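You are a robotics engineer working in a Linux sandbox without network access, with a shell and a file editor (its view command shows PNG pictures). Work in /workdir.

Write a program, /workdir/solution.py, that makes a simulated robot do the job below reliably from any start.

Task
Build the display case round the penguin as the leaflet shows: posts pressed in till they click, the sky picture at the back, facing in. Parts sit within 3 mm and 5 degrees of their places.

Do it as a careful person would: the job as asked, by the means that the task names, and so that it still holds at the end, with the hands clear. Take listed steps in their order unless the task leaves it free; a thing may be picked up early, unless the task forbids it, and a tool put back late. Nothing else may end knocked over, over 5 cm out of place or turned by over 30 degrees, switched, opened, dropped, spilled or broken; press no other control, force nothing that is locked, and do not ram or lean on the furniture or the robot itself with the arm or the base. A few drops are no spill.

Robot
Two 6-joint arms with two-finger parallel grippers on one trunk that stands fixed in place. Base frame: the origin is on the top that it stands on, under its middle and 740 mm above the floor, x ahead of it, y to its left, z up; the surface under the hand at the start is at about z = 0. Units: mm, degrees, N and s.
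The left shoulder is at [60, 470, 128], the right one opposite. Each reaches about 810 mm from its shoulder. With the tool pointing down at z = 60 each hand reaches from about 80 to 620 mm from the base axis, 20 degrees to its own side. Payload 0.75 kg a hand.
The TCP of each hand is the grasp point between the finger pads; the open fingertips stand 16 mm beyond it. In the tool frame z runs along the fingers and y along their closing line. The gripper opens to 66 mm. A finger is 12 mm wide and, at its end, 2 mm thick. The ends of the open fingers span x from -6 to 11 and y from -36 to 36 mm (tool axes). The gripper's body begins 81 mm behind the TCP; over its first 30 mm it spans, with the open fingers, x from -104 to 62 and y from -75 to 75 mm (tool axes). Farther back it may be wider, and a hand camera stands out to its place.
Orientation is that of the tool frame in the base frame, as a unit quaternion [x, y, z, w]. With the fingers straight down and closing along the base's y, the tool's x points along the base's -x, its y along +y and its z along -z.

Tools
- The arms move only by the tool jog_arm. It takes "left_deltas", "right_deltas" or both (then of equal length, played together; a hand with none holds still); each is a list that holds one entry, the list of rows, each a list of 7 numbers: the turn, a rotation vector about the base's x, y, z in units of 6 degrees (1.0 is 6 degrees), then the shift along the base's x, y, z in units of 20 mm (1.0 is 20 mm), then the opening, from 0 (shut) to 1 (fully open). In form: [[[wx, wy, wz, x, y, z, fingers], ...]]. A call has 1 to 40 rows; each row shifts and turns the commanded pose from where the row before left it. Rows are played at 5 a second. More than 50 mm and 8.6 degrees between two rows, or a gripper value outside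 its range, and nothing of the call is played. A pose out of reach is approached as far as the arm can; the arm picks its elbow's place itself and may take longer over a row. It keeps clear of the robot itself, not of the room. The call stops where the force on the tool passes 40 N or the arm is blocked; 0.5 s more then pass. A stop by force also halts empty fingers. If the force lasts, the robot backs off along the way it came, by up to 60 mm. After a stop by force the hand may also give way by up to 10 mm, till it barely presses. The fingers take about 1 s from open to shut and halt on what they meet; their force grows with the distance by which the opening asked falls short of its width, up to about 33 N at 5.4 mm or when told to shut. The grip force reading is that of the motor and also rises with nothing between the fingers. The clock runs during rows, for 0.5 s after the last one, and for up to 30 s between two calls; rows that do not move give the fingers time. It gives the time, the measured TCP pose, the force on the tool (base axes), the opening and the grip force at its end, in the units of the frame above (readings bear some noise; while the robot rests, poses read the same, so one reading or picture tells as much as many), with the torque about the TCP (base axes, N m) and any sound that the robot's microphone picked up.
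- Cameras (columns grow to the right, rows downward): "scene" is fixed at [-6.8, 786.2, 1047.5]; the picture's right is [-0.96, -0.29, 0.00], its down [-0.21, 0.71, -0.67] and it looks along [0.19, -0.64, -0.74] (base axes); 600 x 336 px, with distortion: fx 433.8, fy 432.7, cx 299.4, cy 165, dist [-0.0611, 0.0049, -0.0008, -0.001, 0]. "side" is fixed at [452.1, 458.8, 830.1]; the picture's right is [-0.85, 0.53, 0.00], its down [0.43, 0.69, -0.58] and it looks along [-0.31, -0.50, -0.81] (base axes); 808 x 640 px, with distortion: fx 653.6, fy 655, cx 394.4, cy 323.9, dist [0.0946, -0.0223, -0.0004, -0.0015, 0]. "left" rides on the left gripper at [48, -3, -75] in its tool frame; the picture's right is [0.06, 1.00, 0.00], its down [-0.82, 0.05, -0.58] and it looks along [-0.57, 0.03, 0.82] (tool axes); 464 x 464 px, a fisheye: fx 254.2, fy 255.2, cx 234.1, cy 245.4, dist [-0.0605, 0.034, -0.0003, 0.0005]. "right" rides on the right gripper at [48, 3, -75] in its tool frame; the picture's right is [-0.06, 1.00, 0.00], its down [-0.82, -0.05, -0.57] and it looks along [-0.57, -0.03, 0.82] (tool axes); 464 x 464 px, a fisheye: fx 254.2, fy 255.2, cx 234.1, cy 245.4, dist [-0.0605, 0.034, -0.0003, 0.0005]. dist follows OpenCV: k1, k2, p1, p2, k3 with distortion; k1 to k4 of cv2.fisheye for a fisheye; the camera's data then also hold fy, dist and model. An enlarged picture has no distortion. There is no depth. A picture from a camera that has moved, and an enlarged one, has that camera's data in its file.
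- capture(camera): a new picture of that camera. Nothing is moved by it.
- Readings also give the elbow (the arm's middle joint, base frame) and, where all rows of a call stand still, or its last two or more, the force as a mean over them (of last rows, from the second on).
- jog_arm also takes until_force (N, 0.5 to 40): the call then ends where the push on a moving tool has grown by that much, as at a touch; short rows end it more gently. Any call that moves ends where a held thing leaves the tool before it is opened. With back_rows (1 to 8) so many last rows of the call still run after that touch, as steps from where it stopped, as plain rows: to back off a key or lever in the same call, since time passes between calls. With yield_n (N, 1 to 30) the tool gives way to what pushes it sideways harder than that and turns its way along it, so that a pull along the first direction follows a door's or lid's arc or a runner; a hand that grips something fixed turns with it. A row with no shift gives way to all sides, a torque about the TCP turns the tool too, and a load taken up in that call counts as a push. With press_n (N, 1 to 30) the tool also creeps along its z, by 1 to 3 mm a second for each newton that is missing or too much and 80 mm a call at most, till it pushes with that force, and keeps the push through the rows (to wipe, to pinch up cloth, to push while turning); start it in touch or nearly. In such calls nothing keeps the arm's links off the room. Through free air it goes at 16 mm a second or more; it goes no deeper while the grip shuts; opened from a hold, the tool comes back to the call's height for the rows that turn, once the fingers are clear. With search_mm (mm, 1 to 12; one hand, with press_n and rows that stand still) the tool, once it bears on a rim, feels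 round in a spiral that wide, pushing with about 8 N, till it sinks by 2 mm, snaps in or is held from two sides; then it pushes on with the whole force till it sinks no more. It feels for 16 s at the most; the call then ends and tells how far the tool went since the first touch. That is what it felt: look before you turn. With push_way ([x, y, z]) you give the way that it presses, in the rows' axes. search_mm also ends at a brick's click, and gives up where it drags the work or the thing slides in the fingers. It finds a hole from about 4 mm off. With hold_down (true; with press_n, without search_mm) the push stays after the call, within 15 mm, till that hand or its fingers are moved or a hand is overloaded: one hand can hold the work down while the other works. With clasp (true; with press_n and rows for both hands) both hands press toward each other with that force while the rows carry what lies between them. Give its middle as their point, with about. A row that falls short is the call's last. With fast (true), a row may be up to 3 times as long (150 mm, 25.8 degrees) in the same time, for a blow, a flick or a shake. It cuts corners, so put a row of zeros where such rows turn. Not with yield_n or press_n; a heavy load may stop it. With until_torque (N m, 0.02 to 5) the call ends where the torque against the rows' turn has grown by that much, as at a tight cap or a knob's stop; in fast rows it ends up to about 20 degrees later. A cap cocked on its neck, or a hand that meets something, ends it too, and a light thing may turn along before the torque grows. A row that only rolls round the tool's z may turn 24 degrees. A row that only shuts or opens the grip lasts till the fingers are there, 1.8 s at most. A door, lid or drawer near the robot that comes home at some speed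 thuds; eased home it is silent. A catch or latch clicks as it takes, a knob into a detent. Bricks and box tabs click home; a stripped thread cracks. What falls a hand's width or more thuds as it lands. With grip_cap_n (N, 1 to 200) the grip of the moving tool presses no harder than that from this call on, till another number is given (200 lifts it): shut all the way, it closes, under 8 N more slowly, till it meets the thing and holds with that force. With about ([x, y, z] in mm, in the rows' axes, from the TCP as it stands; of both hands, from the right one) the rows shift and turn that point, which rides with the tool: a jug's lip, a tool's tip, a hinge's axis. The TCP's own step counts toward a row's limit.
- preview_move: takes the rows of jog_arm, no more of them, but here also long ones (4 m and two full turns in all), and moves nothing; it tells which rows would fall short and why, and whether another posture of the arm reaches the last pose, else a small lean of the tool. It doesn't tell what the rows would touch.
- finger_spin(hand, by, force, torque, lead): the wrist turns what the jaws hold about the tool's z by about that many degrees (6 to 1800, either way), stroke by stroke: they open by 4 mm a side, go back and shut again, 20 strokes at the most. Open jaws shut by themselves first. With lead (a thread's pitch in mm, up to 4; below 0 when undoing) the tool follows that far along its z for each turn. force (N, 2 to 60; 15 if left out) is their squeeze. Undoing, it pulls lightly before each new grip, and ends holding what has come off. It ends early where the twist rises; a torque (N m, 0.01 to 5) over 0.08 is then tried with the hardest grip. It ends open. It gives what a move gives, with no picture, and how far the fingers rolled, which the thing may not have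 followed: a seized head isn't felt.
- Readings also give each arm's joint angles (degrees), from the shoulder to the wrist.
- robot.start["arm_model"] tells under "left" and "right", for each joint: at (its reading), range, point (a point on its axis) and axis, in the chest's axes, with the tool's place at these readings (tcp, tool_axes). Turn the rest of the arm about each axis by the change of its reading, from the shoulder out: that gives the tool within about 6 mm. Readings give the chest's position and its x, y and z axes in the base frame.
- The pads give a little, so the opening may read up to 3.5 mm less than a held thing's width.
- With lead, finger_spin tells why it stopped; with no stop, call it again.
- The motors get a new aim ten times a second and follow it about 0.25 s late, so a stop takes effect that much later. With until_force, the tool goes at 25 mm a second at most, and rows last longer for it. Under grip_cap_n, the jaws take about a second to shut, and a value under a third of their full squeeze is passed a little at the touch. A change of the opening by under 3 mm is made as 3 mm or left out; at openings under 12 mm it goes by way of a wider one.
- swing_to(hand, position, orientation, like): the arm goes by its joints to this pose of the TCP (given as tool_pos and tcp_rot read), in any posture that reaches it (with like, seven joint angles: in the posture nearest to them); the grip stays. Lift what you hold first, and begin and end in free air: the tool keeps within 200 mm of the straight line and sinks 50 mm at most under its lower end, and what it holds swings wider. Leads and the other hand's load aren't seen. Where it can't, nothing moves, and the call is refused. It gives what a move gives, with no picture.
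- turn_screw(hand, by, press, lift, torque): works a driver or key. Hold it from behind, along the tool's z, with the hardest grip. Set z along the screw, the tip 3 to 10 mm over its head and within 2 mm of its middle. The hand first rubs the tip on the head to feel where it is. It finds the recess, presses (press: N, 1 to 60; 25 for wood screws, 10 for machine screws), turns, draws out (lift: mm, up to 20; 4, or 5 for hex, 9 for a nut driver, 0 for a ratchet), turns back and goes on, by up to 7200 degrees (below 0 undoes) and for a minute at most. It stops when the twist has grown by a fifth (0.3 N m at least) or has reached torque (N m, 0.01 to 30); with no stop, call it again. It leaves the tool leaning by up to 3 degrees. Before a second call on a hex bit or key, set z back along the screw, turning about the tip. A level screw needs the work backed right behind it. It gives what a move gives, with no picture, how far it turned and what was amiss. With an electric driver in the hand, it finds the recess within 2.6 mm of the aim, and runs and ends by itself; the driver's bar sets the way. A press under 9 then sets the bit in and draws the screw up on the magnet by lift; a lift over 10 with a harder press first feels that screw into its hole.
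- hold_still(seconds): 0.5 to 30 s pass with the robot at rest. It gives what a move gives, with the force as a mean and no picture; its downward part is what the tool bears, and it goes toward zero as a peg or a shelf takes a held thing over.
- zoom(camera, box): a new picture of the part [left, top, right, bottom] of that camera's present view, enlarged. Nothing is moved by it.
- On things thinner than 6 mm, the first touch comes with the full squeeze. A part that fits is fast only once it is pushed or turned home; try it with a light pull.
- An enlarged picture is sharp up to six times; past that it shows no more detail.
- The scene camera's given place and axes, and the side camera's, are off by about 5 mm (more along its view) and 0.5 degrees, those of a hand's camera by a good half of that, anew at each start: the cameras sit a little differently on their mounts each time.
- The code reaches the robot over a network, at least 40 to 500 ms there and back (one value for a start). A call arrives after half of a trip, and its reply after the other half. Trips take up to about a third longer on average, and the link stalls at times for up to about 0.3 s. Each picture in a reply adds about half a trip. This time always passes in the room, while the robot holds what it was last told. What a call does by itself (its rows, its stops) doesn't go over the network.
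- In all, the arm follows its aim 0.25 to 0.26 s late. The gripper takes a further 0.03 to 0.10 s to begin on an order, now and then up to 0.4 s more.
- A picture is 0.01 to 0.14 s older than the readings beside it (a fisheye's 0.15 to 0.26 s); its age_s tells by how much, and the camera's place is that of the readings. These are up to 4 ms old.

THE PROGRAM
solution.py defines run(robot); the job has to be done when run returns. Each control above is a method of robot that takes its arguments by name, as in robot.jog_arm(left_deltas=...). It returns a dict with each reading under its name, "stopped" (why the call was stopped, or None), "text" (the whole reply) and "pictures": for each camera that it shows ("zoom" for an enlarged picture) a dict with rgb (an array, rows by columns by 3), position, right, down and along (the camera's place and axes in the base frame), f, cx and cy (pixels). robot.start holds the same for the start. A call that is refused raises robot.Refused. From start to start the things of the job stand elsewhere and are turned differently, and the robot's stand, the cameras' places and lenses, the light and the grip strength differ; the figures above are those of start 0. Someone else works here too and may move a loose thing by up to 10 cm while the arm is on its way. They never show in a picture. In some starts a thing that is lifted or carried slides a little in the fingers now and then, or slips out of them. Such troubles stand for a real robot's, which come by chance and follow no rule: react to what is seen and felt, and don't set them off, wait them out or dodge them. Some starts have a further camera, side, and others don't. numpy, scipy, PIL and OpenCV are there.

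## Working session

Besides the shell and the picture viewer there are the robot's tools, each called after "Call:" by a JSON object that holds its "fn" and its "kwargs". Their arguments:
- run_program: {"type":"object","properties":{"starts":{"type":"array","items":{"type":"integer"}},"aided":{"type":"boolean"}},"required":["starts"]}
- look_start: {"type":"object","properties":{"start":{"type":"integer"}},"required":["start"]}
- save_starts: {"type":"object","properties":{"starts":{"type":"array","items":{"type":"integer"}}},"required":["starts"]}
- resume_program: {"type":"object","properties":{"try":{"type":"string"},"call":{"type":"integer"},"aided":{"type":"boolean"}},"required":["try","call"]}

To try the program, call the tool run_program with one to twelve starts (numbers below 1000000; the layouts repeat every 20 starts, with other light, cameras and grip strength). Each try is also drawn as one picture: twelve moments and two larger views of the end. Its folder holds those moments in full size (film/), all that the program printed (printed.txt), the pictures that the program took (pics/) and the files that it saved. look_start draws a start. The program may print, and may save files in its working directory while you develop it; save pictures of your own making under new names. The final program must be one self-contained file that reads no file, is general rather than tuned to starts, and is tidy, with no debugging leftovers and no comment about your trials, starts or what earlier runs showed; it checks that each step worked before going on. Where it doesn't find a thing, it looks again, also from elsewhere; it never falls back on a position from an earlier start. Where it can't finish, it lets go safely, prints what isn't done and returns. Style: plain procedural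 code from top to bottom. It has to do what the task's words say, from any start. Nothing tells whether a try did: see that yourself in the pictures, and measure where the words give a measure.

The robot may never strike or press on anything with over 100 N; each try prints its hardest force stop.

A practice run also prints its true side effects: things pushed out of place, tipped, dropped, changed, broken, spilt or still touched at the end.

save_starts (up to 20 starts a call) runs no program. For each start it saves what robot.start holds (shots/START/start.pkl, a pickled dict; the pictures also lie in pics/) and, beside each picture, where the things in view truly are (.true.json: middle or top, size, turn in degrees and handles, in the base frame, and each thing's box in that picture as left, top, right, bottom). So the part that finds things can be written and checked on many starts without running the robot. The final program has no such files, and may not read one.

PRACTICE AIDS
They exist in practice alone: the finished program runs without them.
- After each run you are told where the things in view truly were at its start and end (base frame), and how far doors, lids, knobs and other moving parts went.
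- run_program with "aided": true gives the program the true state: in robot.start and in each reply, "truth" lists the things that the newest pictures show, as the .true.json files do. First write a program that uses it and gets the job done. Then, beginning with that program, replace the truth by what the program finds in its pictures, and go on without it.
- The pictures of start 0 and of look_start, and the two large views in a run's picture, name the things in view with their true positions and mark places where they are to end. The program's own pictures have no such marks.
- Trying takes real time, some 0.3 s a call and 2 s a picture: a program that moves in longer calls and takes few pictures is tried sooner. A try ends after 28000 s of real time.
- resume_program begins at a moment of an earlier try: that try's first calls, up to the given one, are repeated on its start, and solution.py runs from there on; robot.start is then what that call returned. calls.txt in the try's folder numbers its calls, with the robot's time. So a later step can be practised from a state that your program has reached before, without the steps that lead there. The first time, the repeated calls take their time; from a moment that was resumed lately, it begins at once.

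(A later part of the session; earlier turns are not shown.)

```bash
cd /workdir/runs; head -75 049_start616/say.txt | cut -c1-125; ../dev/sm 049
```

```text
   9   584 n2   case [-0.   -0.   -0.11 -0.52  0.3  -0.  ] e 26 0.81
  17   597 n6   STRAY guess [122.62  25.86   9.  ] 54.0
  17   597 n6   STRAY fit [  0.     0.    55.9  120.7   20.42   9.4 ] e 237 0.75
  17   597 n14  carry 0 20.00000000000001 565.5961741424309
  23   609 n16    glide  r 0.1 -0.3 -0.3 | 0.2 2.3 40.4 F 5.4 7.0 1.0 4.0
  24   610 n16    glide  r -0.1 -0.2 -0.2 | -0.4 1.0 30.7 F 6.2 8.2 0.8 0.3
  25   611 n16    glide  r -0.1 -0.3 -0.3 | -0.6 0.8 24.6 F 4.7 8.2 0.9 0.2
  26   612 n16    glide  r 0.1 -0.3 -0.4 | 1.4 -0.4 21.2 F 5.1 7.4 0.6 2.8
  27   613 n16    glide  r -0.1 -0.2 -0.3 | 0.4 -1.8 13.0 F 5.4 7.8 0.5 0.6
  28   614 n16    glide  r 0.2 -0.5 -0.0 | 0.3 -0.6 10.5 F 1.6 3.7 1.7 4.0
  29   616 n16    glide  r 0.4 -0.1 0.0 | -0.5 -0.5 9.0 F -0.5 -0.3 1.0 7.2
  30   617 n16    glide  r 0.6 -0.2 0.0 | 0.3 0.6 7.3 F 0.4 1.6 2.2 9.5
  31   618 n16    glide  r 0.6 -0.2 -0.0 | 0.2 0.6 3.5 F 0.8 0.8 1.3 9.0
  32   619 n16    glide  r 0.3 -0.7 -0.0 | 1.3 -0.6 2.3 F -0.7 -1.8 0.6 9.3
  33   620 n16    glide  r 0.1 -0.1 0.1 | -0.2 -1.1 -0.2 F -1.1 -2.1 1.9 8.1
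  44   642 n18    glide  r 0.3 -0.6 0.6 | 3.2 1.2 44.4 F 3.6 2.9 -0.8 2.0
  45   643 n18    glide  r 0.2 -0.4 0.4 | 2.2 -0.2 42.8 F 2.9 3.1 0.1 2.9
  46   644 n18    glide  r 0.1 -0.2 0.2 | 0.8 -0.8 40.1 F 3.1 3.3 0.0 2.7
  47   645 n18    glide  r 0.2 -0.5 0.0 | 1.6 -0.8 37.4 F 2.6 1.4 1.8 2.5
  48   646 n18    glide  r 0.2 -0.5 0.0 | 0.9 -0.7 35.1 F 2.8 1.5 1.4 2.7
  49   647 n18    glide  r 0.5 -0.3 -0.1 | -0.2 1.1 33.4 F -0.3 -0.2 0.1 3.5
  50   648 n18    glide  r 0.5 -0.3 0.1 | -0.5 1.2 32.8 F 0.6 0.6 1.6 5.4
  51   649 n18    glide  r 0.4 0.0 0.0 | -1.2 0.5 29.5 F -0.5 -0.2 0.7 4.6
  52   650 n18    glide  r 0.3 0.1 0.0 | -1.0 0.6 27.7 F 0.3 0.2 1.5 5.3
  53   652 n18    glide  r 0.2 0.0 0.0 | -0.2 0.4 24.2 F 0.7 1.2 1.8 4.3
  54   653 n18    glide  r 0.2 0.0 -0.0 | 0.2 0.4 22.8 F 0.6 0.3 1.4 5.4
  55   654 n18    glide  r 0.2 0.0 -0.0 | 0.2 0.3 19.8 F 0.8 -0.5 1.0 4.9
  56   655 n18    glide  r 0.0 -0.0 0.1 | -0.7 -0.6 17.3 F 0.4 0.2 1.3 4.9
  57   656 n18    glide  r 0.0 -0.0 0.2 | 0.5 -1.0 14.9 F 0.3 0.5 1.4 5.0
  58   657 n18    glide  r 0.2 -0.2 0.0 | 1.0 -0.8 12.9 F 1.7 -0.3 1.8 5.5
  59   658 n18    glide  r 0.0 -0.2 0.2 | 0.1 -0.7 10.9 F 0.4 -0.3 2.3 6.0
  60   659 n18    glide  r 0.1 -0.3 0.0 | 1.5 0.0 8.5 F 0.7 -0.9 5.2 6.1
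  61   660 n18    glide  r 0.2 -0.6 -0.2 | 3.1 0.1 8.5 F 0.8 -2.1 11.6 8.6
  62   662 n18  hangs [ 3.04 -0.32  4.56]
  64   664 n18    glide  r -0.1 -0.4 0.2 | -3.6 -0.9 10.4 F -0.7 -1.6 1.0 1.9
  65   665 n18    glide  r -0.3 -0.0 0.1 | -4.1 -1.6 8.6 F -3.1 -2.6 -0.1 1.7
  66   666 n18    glide  r -0.4 0.0 0.3 | -3.5 -1.8 8.1 F -2.9 -3.0 2.3 2.9
  67   667 n18    glide  r -0.4 -0.2 0.3 | -2.5 -1.8 8.1 F -2.5 -3.6 3.8 4.5
  68   668 n18    glide  r -0.2 -0.3 0.1 | 0.1 -1.3 7.9 F -5.0 -6.8 9.3 5.9
  68   668 n18  peck
  71   671 n18    glide  r -0.1 -0.2 0.2 | -0.3 -1.2 9.6 F -2.9 -3.2 0.3 2.5
  72   672 n18    glide  r -0.2 -0.0 0.3 | -0.8 -1.2 8.1 F -2.4 -1.8 0.3 2.6
  73   674 n18    glide  r -0.2 -0.2 0.3 | 0.4 -1.3 8.2 F -3.2 -4.9 4.4 4.3
  74   675 n18    glide  r -0.2 -0.3 0.3 | 2.0 -1.3 7.8 F -3.1 -5.9 8.5 5.6
  74   675 n18  peck
  77   678 n18    glide  r -0.0 -0.4 0.0 | 4.0 -0.1 9.8 F -0.6 -0.3 0.9 2.7
  78   679 n18    glide  r -0.1 -0.4 0.2 | 2.5 1.0 9.2 F 0.8 -0.7 0.7 3.7
  79   680 n18    glide  r -0.3 -0.2 0.2 | 1.5 0.3 7.8 F 0.5 0.5 4.4 3.9
  80   681 n18    glide  r -0.0 -0.5 0.1 | 2.3 0.5 7.8 F 2.2 0.6 8.7 5.6
  80   681 n18  peck
  83   685 n18    glide  r -0.4 -0.3 0.1 | 0.1 -0.8 8.7 F -2.1 -2.0 -0.7 2.6
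  84   686 n18    glide  r -0.2 -0.4 -0.1 | 1.1 0.4 8.3 F -1.6 -1.7 1.2 3.8
  85   687 n18    glide  r -0.1 -0.6 -0.1 | 2.0 1.5 8.3 F 1.1 0.5 0.8 5.4
  86   688 n18    glide  r 0.3 -0.3 0.0 | 0.7 3.0 7.9 F 0.3 -0.4 3.1 6.6
  87   689 n18    glide  r 0.7 -0.4 0.1 | 1.2 3.3 7.9 F 3.0 4.0 0.7 8.1
  88   690 n18    glide  r 0.8 -0.5 0.2 | 0.6 2.6 7.9 F 3.2 3.7 1.1 9.8
  89   691 n18    glide  r 0.7 -0.6 0.2 | 1.1 2.3 7.7 F 0.9 2.0 7.4 11.2
  89   691 n18  peck
  92   694 n18    glide  r 0.3 -0.5 0.1 | 2.5 0.7 8.4 F 1.9 0.8 -2.2 2.1
  93   696 n18    glide  r 0.4 -0.6 0.1 | 2.3 0.9 8.9 F 3.5 3.1 -0.2 4.1
  94   697 n18    glide  r 0.4 -0.7 0.2 | 2.0 0.6 7.8 F 3.6 2.6 -0.2 4.7
  95   698 n18    glide  r 0.5 -0.4 0.2 | 1.1 0.1 7.4 F 1.4 0.0 1.6 5.9
  96   699 n18    glide  r 0.5 -0.3 0.2 | 1.2 -0.4 6.5 F 0.6 0.8 0.9 6.6
  97   700 n18    glide  r 0.4 -0.3 0.1 | 0.9 -0.5 5.9 F 1.1 -0.3 3.2 7.5
  98   701 n18    glide  r 0.4 -0.2 0.1 | 0.7 -0.5 4.4 F 0.6 0.6 1.8 7.7
  99   702 n18    glide  r 0.2 -0.2 -0.0 | 0.3 -0.6 2.1 F 1.9 0.5 2.6 7.0
 100   703 n18    glide  r 0.1 -0.1 0.1 | 0.3 -0.6 0.8 F 0.7 -0.9 1.5 6.9
 101   704 n18    glide  r -0.2 -0.2 -0.1 | 0.5 -0.4 -0.6 F 1.6 -0.6 2.1 6.6
 102   705 n18    glide  r -2.6 -0.3 0.1 | -1.0 0.5 8.9 F 6.0 3.5 -0.3 0
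 103   706 n18    glide  r -1.2 0.1 0.1 | -0.9 1.1 7.0 F 4.8 3.8 0.5 0.0
 104   708 n18    glide  r -0.9 -0.1 0.2 | -0.5 -0.2 4.8 F 4.6 3.8 -0.2 0
 105   709 n18    glide  r -0.3 -0.0 0.1 | -0.6 0.1 3.1 F 0.9 0.3 1.0 0.4
 106   710 n18    glide  r -0.2 0.1 0.0 | -0.0 0.3 1.9 F 1.6 0.6 6.7 0.5
 107   711 n18    glide  r -0.0 -0.1 -0.0 | 0.4 0.8 1.6 F 0.7 0.4 6.8 1.5
 107   711 n18    racked r -0.0 -0.1 -0.0 | 0.4 0.8 1.6 F 0.7 0.4 6.8 w 1.9
616: <68  n18 peck> <74  n18 peck> <80  n18 peck> <89  n18 peck> | rightr <148  n31 NOT IN> | frontr | LID     [-0.07 0.02 0.05 0.65 -0.61 -0.26]
```

View /workdir/runs/049_start616/film.png

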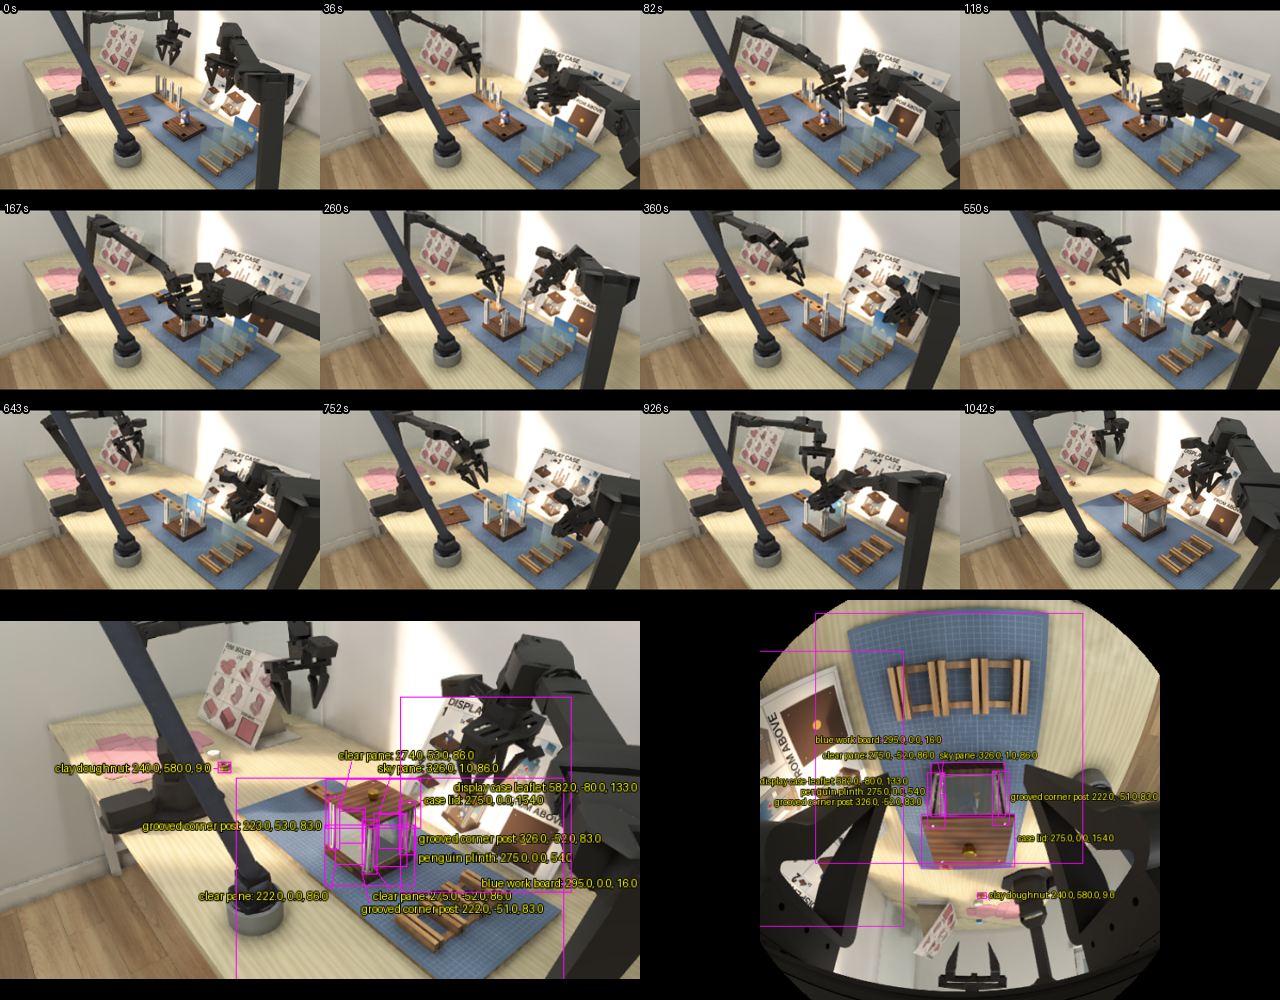

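```bash
cd /workdir/src; ./mk final; cd /workdir; python3 -m py_compile solution.py && echo compiled; wc solution.py; md5sum solution.py; grep -n "extra(\|say(\|tell(\|note(\|trace(\|record(\|debug\|open(" solution.py | head -20; awk 'length>120{print FILENAME": "FNR": "length}' solution.py
```

```text
unused []
long lines []
compiled
 1556  9292 69558 solution.py
b770598a8993ce2ba11674a5a5775b3a  solution.py
```

```bash
cd /workdir; sed -n 1,420p solution.py
```

```text
"""Builds the display case round the penguin: four posts, the sky pane, three clear panes, the lid.

The joint readings are too coarse for fits this close, so the hands' cameras steer. The work board's
grid tells each hand where it is, and while one hand holds a part, the other watches from the side.
"""
from contextlib import suppress
from itertools import product
from types import SimpleNamespace

import cv2
import numpy as np
from scipy.ndimage import gaussian_filter1d
from scipy.spatial.transform import Rotation

# The kit, in mm, in the work board's frame: origin on the table under the plinth's middle,
# x toward the case's back, z up. A box is (x0, y0, z0, x1, y1, z1).
BOARD = (-130, -340, 0, 170, 340, 9)
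PLINTH = (-66, -66, 9, 66, 66, 31)
PENGUIN = (-28, -32, 31, 26, 32, 98)
POST_RACK = (60, 103, 9, 100, 312, 25)
RACKED_POSTS = [(80, y) for y in (290, 235, 180, 125)]
RACKED_PANES = [(x, -215) for x in (95, 35, -25, -85)]
RAILS = [(x - 12, y - 45, 9, x + 12, y + 45, 31) for x, y in RACKED_PANES]
CROSS_BARS = [(-85, y - 6, 9, 95, y + 6, 13) for y in (-249, -181)]
SOCKETS = [(52, -52), (-52, -52), (-52, 52), (52, 52)]
SET_POSTS = [(x - 8, y - 8, 31, x + 8, y + 8, 141) for x, y in SOCKETS]
TINT = np.array([0.526, 0.623, 0.579])


class Trouble(Exception):
    """A step did not work."""


# ---------------------------------------------------------------- frames

def frame(at=(0, 0, 0), turn=(0, 0, 0)):
    """A 4 x 4 pose from a place and a rotation vector in radians."""
    pose = np.eye(4)
    pose[:3, :3] = cv2.Rodrigues(np.array(turn, float))[0]
    pose[:3, 3] = at
    return pose


def shift(x=0, y=0, z=0):
    return frame((x, y, z))


def spin(x=0, y=0, z=0):
    return frame(turn=np.radians([x, y, z]))


def inverse(pose):
    back = np.eye(4)
    back[:3, :3] = pose[:3, :3].T
    back[:3, 3] = -pose[:3, :3].T @ pose[:3, 3]
    return back


def apply(pose, points):
    return np.asarray(points, float) @ pose[:3, :3].T + pose[:3, 3]


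def gap(goal, pose):
    """The turn (radians) and the shift that take pose to goal."""
    turn = Rotation.from_matrix(goal[:3, :3] @ pose[:3, :3].T).as_rotvec()
    return np.r_[turn, goal[:3, 3] - pose[:3, 3]]


def aim(at, heading, tilt):
    """A tool pose whose fingers lean by tilt from straight down toward the heading."""
    return shift(*at) @ spin(z=heading) @ spin(y=180 - tilt)


def yaw_of(pose):
    return np.degrees(np.arctan2(pose[1, 0], pose[0, 0]))


# ---------------------------------------------------------------- pictures

def project(view, points):
    """Pixels of points given in the camera's axes."""
    if view.dist is None:
        scale = 1 / np.maximum(points[..., 2], 1e-3)
    else:
        radius = np.hypot(points[..., 0], points[..., 1]) + 1e-9
        angle = np.arctan2(radius, points[..., 2])
        scale = angle * np.polyval([*view.dist[::-1], 1], angle ** 2) / radius
    return points[..., :2] * scale[..., None] * view.focal + view.centre


def pixels_of(view, points):
    return project(view, apply(inverse(view.pose), points))


def make_view(picture):
    pose = shift(*picture["position"])
    axes = np.c_[picture["right"], picture["down"], picture["along"]]
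    pose[:3, :3] = Rotation.from_matrix(axes).as_matrix()
    return SimpleNamespace(
        image=np.asarray(picture["rgb"], np.float32), pose=pose, given=pose,
        focal=np.array([picture["f"], picture.get("fy", picture["f"])]),
        centre=np.array([picture["cx"], picture["cy"]]) - 0.5,
        dist=picture["dist"] if picture.get("model") == "fisheye" else None)


def sample(image, pixels):
    rows = pixels.reshape(len(pixels), -1, 2).astype(np.float32)
    parts = [cv2.remap(image, rows[i:i + 30000], None, cv2.INTER_LINEAR)
             for i in range(0, len(rows), 30000)]
    return np.concatenate(parts).reshape(pixels.shape[:-1] + image.shape[2:])


def smooth(view):
    return cv2.GaussianBlur(view.image, (0, 0), 0.8)


def blueness(rgb):
    return (rgb[..., 2] - rgb[..., 0]) / (rgb[..., 2] + rgb[..., 0] + 10)


# ---------------------------------------------------------------- fitting edge models
# A model is a list of (kind, edges). Each edge piece is three vectors: its middle, half of its
# length, and the way across it from the thing to its surroundings.

def edge(start, end, outward, step):
    start, end = np.array(start, float), np.array(end, float)
    count = max(1, round(np.linalg.norm(end - start) / step))
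    middles = start + (np.arange(count)[:, None] + 0.5) / count * (end - start)
    return np.stack(np.broadcast_arrays(middles, (end - start) * 0.4 / count, np.array(outward, float)), 1)


def rim(x0, y0, x1, y1, z, step):
    return np.concatenate([edge((x0, y0, z), (x1, y0, z), (0, -1, 0), step),
                           edge((x0, y1, z), (x1, y1, z), (0, 1, 0), step),
                           edge((x0, y0, z), (x0, y1, z), (-1, 0, 0), step),
                           edge((x1, y0, z), (x1, y1, z), (1, 0, 0), step)])


def outline(box, eye, step, radius=0.0):
    """The edges that bound a box with rounded edges as seen from eye."""
    corners = np.array(box, float).reshape(2, 3)
    pieces = [np.zeros((0, 3, 3))]
    for along in range(3):
        i, j = (along + 1) % 3, (along + 2) % 3
        for side_i, side_j in ((-1, -1), (-1, 1), (1, -1), (1, 1)):
            start = corners[0].copy()
            start[i], start[j] = corners[int(side_i > 0), i], corners[int(side_j > 0), j]
            sight = eye - start
            if (sight[i] * side_i > 0) == (sight[j] * side_j > 0):
                continue
            outward = np.zeros(3)
            outward[i], outward[j] = side_i * abs(sight[j]), side_j * abs(sight[i])
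            outward /= np.linalg.norm(outward)
            start[[i, j]] -= radius * np.array([side_i, side_j])
            start += radius * outward
            end = start.copy()
            end[along] = corners[1, along]
            pieces.append(edge(start, end, outward, step))
    return np.concatenate(pieces)


def hidden(points, eye, boxes, margin=0.0):
    """Which points have one of the boxes between them and the eye."""
    boxes = np.array(boxes, float)
    sight = eye - points
    sight = np.where(np.abs(sight) < 1e-6, 1e-6, sight)
    low = (boxes[:, None, :3] - margin - points) / sight
    high = (boxes[:, None, 3:] + margin - points) / sight
    enter, leave = np.minimum(low, high).max(2), np.maximum(low, high).min(2)
    return ((leave > np.maximum(enter, 0)) & (enter < 1)).any(0)


def match(view, pose, kind, edges, reach):
    """Looks across each edge piece for its like in the picture, up to reach mm away.

    Gives the pieces' places, how their pixels move with them, the offsets found in pixels
    (nan for none), the pixels per mm and which pieces could have been seen.
    """
    to_camera = inverse(view.pose) @ pose
    points = apply(to_camera, edges[:, 0])
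    pixels = project(view, points)
    inside = ((points[:, 2] > 0.3 * np.linalg.norm(points, axis=1)) & (pixels > 3).all(1)
              & (pixels < np.array(view.image.shape[1::-1]) - 4).all(1))
    if not inside.any():
        return None
    edges, points, pixels = edges[inside], points[inside], pixels[inside]
    slope = np.stack([project(view, points + 0.01 * axis) - pixels for axis in to_camera[:3, :3].T], 2) * 100
    along = np.einsum("nij,nj->ni", slope, edges[:, 1])
    across = along[:, ::-1] * [-1, 1] / (np.linalg.norm(along, axis=1)[:, None] + 1e-9)
    scale = np.einsum("ni,nij,nj->n", across, slope, edges[:, 2])
    across, scale = across * np.sign(scale)[:, None], np.abs(scale)
    pitch = scale * reach / 12 if kind == "grid" else np.maximum(scale * reach / 12, 0.25)
    steps = np.arange(-16.0, 17)
    probes = (pixels[:, None, None] + (pitch[:, None] * steps)[:, :, None, None] * across[:, None, None]
              + np.linspace(-1, 1, 7)[:, None] * along[:, None, None])
    profile = sample(view.image, probes).mean(2)
    level = profile.mean((1, 2))[:, None] + 10
    lit = cv2.erode(profile.max(2), np.ones((1, 9))) > (40 if kind in ("grid", "on blue") else -1)
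    seen = lit[:, 16]
    if kind == "grid":
        seen = seen & (blueness(profile)[:, 6:-6].min(1) > 0.03) & (scale > 0.55)
        bend = gaussian_filter1d(profile[..., :2].mean(2), 2.2, axis=1, order=2, mode="nearest")
        strength, need = -12 * bend / level * seen[:, None], 0.008
    else:
        rise = 5 * gaussian_filter1d(profile, 2, axis=1, order=1, mode="nearest") / level[..., None]
        untinted = gaussian_filter1d(profile - (profile @ TINT)[..., None] * TINT, 2, axis=1, mode="nearest")
        untinted /= np.linalg.norm(untinted, axis=2, keepdims=True) + 2
        strength, need = {"on blue": (rise[..., 2] - rise[..., 0], 0.06),
                          "tinted": ((rise * untinted).sum(2) + 0.25 * np.abs(rise @ TINT), 3 / level),
                          "walnut": (rise[..., 2], 0.1),
                          "brass": (-rise[..., 1], 0.15),
                          "dark": (rise.mean(2), 0.06),
                          "any": (np.linalg.norm(rise, axis=2), 5 / level)}[kind]
    before, here, after = strength[:, :-2], strength[:, 1:-1], strength[:, 2:]
    peak = (here > before) & (here >= after) & (here > need) & lit[:, 1:-1]
    best = np.where(peak, here * np.exp(-0.5 * (steps[1:-1] / 9) ** 2), 0).argmax(1)
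    before, here, after = (part[np.arange(len(best)), best] for part in (before, here, after))
    offset = (steps[best + 1] + 0.5 * (before - after) / (before - 2 * here + after - 1e-12)) * pitch
    offset[~peak.any(1)] = np.nan
    response = np.einsum("ni,nij->nj", across, slope) @ pose[:3, :3].T
    return apply(pose, edges[:, 0]), response, offset, scale, seen, np.c_[pixels, across]


def fit(pose, views, model, pivot, spread, reaches):
    """Moves a model from pose till its edges lie on those in the views.

    spread tells how far it may move, in its own axes: three turns about the pivot in degrees and
    three shifts in mm. The result tells for edges and grid lines how many were found in place
    and what share that is.
    """
    prior, axes = pose, np.kron(np.eye(2), pose[:3, :3])
    firmness = axes @ np.diag((np.repeat([np.degrees(1), 1], 3) / spread) ** 2) @ axes.T
    for reach in reaches:
        found = [(kind, match(view, pose, kind, edges, min(reach, 4.5) if kind == "grid" else reach), view)
                 for view in views for kind, edges in model(apply(inverse(pose), view.pose[:3, 3]), reach)]
        found = [entry for entry in found if entry[1] is not None]
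        if not found:
            return SimpleNamespace(pose=pose, edges=0, edge_share=0, lines=0, line_share=0)
        points, response, offset, scale, seen = (np.concatenate([entry[1][k] for entry in found]) for k in range(5))
        grid = np.concatenate([np.full(len(entry[1][0]), entry[0] == "grid") for entry in found])
        hit = ~np.isnan(offset)
        jacobian = np.c_[np.cross(points - pivot, response), response][hit]
        noise = np.hypot(np.where(grid, 0.2, 0.45), np.where(grid, 0.12, 0.15) * scale)[hit]
        moved = gap(pose @ inverse(prior) @ shift(*pivot), shift(*pivot))
        step = np.zeros(6)
        for slack in (0.5, 0.3, 0.18, 0.1, 0.06, 0.06):
            width = np.hypot(noise, slack * reach * scale[hit])
            weight = (1 + ((offset[hit] - jacobian @ step) / width / 2) ** 2) ** -2 / width ** 2
            normal = jacobian.T @ (jacobian * weight[:, None]) + firmness
            step = np.linalg.solve(normal, jacobian.T @ (weight * offset[hit]) - firmness @ moved)
        pose = frame(pivot + step[3:], step[:3]) @ shift(*-np.asarray(pivot)) @ pose
    good = hit.copy()
    good[hit] = np.abs(offset[hit] - jacobian @ step) < 2.5 * noise
    return SimpleNamespace(
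        pose=pose,
        edges=(good & ~grid).sum(), edge_share=(good & ~grid).sum() / max(1, (seen & ~grid).sum()),
        lines=(good & grid).sum(), line_share=(good & grid).sum() / max(1, (seen & grid).sum()))


def change_of(view, before):
    """How much each pixel differs, from 0 to 1, between two pictures taken from one place.
    Colour counts for more than brightness, which exposure and shadows change."""
    ratio = np.log((smooth(view) + 20) / (smooth(before) + 20))
    ratio -= np.median(ratio[before.image.mean(2) > 70], axis=0)
    brightness = ratio.mean(2, keepdims=True)
    return np.tanh(np.linalg.norm(ratio - 0.85 * brightness, axis=2) ** 2 / 0.06 ** 2)


def aligned(before, view):
    """An earlier picture from nearly the same place, warped to lie on the view."""
    now, then = (smooth(each)[..., 0] for each in (view, before))
    flow = cv2.calcOpticalFlowFarneback(now, then, None, 0.5, 3, 41, 3, 7, 1.5, 0)
    return SimpleNamespace(image=sample(before.image, flow + np.indices(now.shape).T))


def likeness(view, points):
    """How much each pixel has the colour that these points show, from 0 to 1."""
    ratio = np.log(smooth(view) + 20)
    ratio -= np.median(sample(ratio, pixels_of(view, points)), axis=0)
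    brightness = ratio.mean(2, keepdims=True)
    return np.exp(-np.linalg.norm(ratio - 0.9 * brightness, axis=2) ** 2 / 0.14 ** 2)


def blot(mark, view, boxes):
    """Gives a middling value to the pixels of a mark that show these boxes."""
    for box in np.reshape(boxes, (-1, 2, 3)):
        corners = pixels_of(view, list(product(*box.T)))
        cv2.fillConvexPoly(mark, cv2.convexHull(corners.astype(np.int32)), 0.3)
    return mark


def find_slid(pose, tool, model, marked, asides):
    """Where a held part has slid and swung to in the fingers, and how clearly it shows there,
    from 0 to 1.

    marked pairs views with images that are 1 where the part may be and 0 elsewhere. asides are
    the shifts to try across the fingers.
    """
    ahead = np.cross(tool[:3, 1], (0, 0, 1))
    shifts = np.array([along * ahead + aside * tool[:3, 1] + (0, 0, up)
                       for along in range(-8, 9) for aside in asides for up in range(-26, 9)])
    outlines = [model(apply(inverse(pose), view.pose[:3, 3]), 0)[0][1] for view, _ in marked]
    guesses = []
    for swing in range(-14, 15):
        swung = tool @ spin(y=swing) @ inverse(tool) @ pose
        scores = -0.002 * (np.linalg.norm(shifts, axis=1) + abs(swing))
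        for (view, mark), edges in zip(marked, outlines):
            level = edges[:, 1, 2] == 0
            weights = 0.25 / np.where(level, level.sum(), (~level).sum())
            for way in (-3, -1.2, 1.2, 3):
                points = apply(swung, edges[:, 0] + way * edges[:, 2]) + shifts[:, None]
                scores -= np.sign(way) * sample(mark, pixels_of(view, points)) @ weights
        guesses.append((shift(*shifts[scores.argmax()]) @ swung, scores.max() / len(marked)))
    return max(guesses, key=lambda guess: guess[1])


# ---------------------------------------------------------------- the board and the fingers

GRID = np.concatenate([edge((x, -330, 9), (x, 330, 9), (1, 0, 0), 10) for x in range(-120, 161, 10)]
                      + [edge((-120, y, 9), (160, y, 9), (0, 1, 0), 10) for y in range(-330, 331, 10)])
GRID[:, 1] *= 0.75
FINGER = [((9.6, -1.6, 13.9), (11.7, 15.3, -9.5), (0.7, 0, 0.7)),
          ((-3.5, 0.25, 14), (-20.7, 5.1, -34.5), (0, -1, 0)),
          ((6, 0, 16.4), (-1, 0, 16.4), (0, -1, 0))]


def plinth_edges(eye):
    """The plinth's outline in the case's frame, but for the foot of a side that is barely in sight."""
    edges = outline(PLINTH, eye, 8, 0.6)
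    beyond = ((eye - edges[:, 0]) * np.sign(edges[:, 0]) * (np.abs(edges[:, 1]) < 0.1))[:, :2].sum(1)
    edges = edges[(edges[:, 0, 2] > 11) | (beyond > 0.35 * eye[2])]
    return edges[~hidden(edges[:, 0] + 1.5 * edges[:, 2], eye, [PLINTH, PENGUIN])]


def board_model(case):
    """The board's rim, racks and grid lines, with the plinth standing at case."""
    wood = [POST_RACK, *RAILS]

    def model(eye, reach):
        case_eye = apply(inverse(case), eye)

        def in_sight(edges, offset, margin):
            points = edges[:, 0] + offset * edges[:, 2]
            return edges[~(hidden(points, eye, wood + CROSS_BARS, margin)
                           | hidden(apply(inverse(case), points), case_eye, [PLINTH, PENGUIN], margin))]

        plinth = plinth_edges(case_eye) @ case[:3, :3].T
        plinth[:, 0] += case[:3, 3]
        edges = np.concatenate([rim(*BOARD[:2], *BOARD[3:], 8) * [[1], [1], [-1]]]
                               + [outline(box, eye, 8, 0.6) for box in wood])
        return [("on blue", in_sight(edges, 1.5, 0)),
                ("grid", in_sight(GRID, 0, 2)) if reach < 5 else ("walnut", in_sight(plinth, 1.5, 0))]

    return model


def board_guesses(view, edges, span, count):
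    """The likeliest poses of the board, judged by where the picture is blue and where not."""
    blue = np.clip((blueness(view.image) - 0.04) / 0.08, -1, 1) * (view.image.max(2) > 50)
    blue = cv2.GaussianBlur(blue.astype(np.float32), (0, 0), 1)
    eye = view.pose[:3, 3]
    points = np.concatenate([edges[:, 0] + way * edges[:, 2] for way in (-9, -4, 4, 9)])
    weights = np.repeat([-1, -1, 1, 1], len(edges)) / np.linalg.norm(points - eye, axis=1)
    steps = np.linspace(-span, span, 2 * round(span / 6) + 1)
    shifts = np.stack(np.meshgrid(steps, steps, [-10, 0, 10]), -1).reshape(-1, 3)
    guesses = []
    for yaw in (-8, -4, 0, 4, 8):
        turned = shift(*eye) @ spin(z=yaw) @ shift(*-eye)
        scores = np.concatenate([sample(blue, pixels_of(view, apply(turned, points) + part[:, None])) @ weights
                                 for part in np.array_split(shifts, len(shifts) // 500 + 1)])
        for _ in range(2):
            best = shifts[scores.argmax()]
            guesses.append((scores.max(), shift(*best) @ turned))
            scores[np.linalg.norm((shifts - best)[:, :2], axis=1) < 14] = -np.inf
    return [pose for _, pose in sorted(guesses, key=lambda guess: -guess[0])[:count]]


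def board_found(view, model, result):
    """Whether the grid and the edges fit, and the edges better than they would one square further on.
    Less proof will do where the board was expected, and no grid where the edges leave no doubt."""
    eye = apply(inverse(result.pose), view.pose[:3, 3])
    expected = np.abs(eye - view.pose[:3, 3])[:2] < 4
    need, leads = 0.75 if expected.all() else 1, np.where(expected, 0, 5)
    if min(result.lines / 100, result.line_share / 0.25, result.edges / 40, result.edge_share / 0.4) < need:
        if result.edges < 90 or result.edge_share < 0.75:
            return False
        leads = (10, 10)
    parts = model(eye, 10)
    for axis, lead in zip(np.eye(3), leads):
        counts = []
        for step in (0, 10, -10):
            found = [match(view, result.pose @ shift(*axis * step), kind, edges[np.abs(edges[:, 1] @ axis) < 1], 3)
                     for kind, edges in parts]
            counts.append(sum(((np.abs(each[2]) < 0.7 + each[3]) & (each[3] > 0.4)).sum() for each in found if each))
        if counts[0] - max(counts[1:]) < lead:
            return False
    return True


def find_board(view, case, span):
    """Where the board is in the frame that the view's pose is given in; None if it isn't seen.
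    Unless it is found just where expected, the best of several fits counts."""
    def moved(result):
        return np.linalg.norm(apply(result.pose, eye) - eye)

    def merit(result):
        return result.edges * result.edge_share * (result.line_share + 0.1) * (1 - 0.005 * min(moved(result), 20))

    eye, model, spread = view.pose[:3, 3], board_model(case), (4, 4, 4, 10, 10, 10)
    near = fit(np.eye(4), [view], model, eye, spread, (7, 5, 4, 2))
    if span == 0 and moved(near) < 5 and board_found(view, model, near):
        return near
    edges = np.concatenate([edges for _, edges in model(eye, 10)])[::2]
    guesses = [np.eye(4), *board_guesses(view, edges, max(span, 42), 4)]
    results = [fit(guess, [view], model, eye, spread, (20, 14, 8, 5, 4, 3, 2)) for guess in guesses]
    result = max(near, *results, key=merit)
    return result if board_found(view, model, result) else None


def finger_model(width):
```

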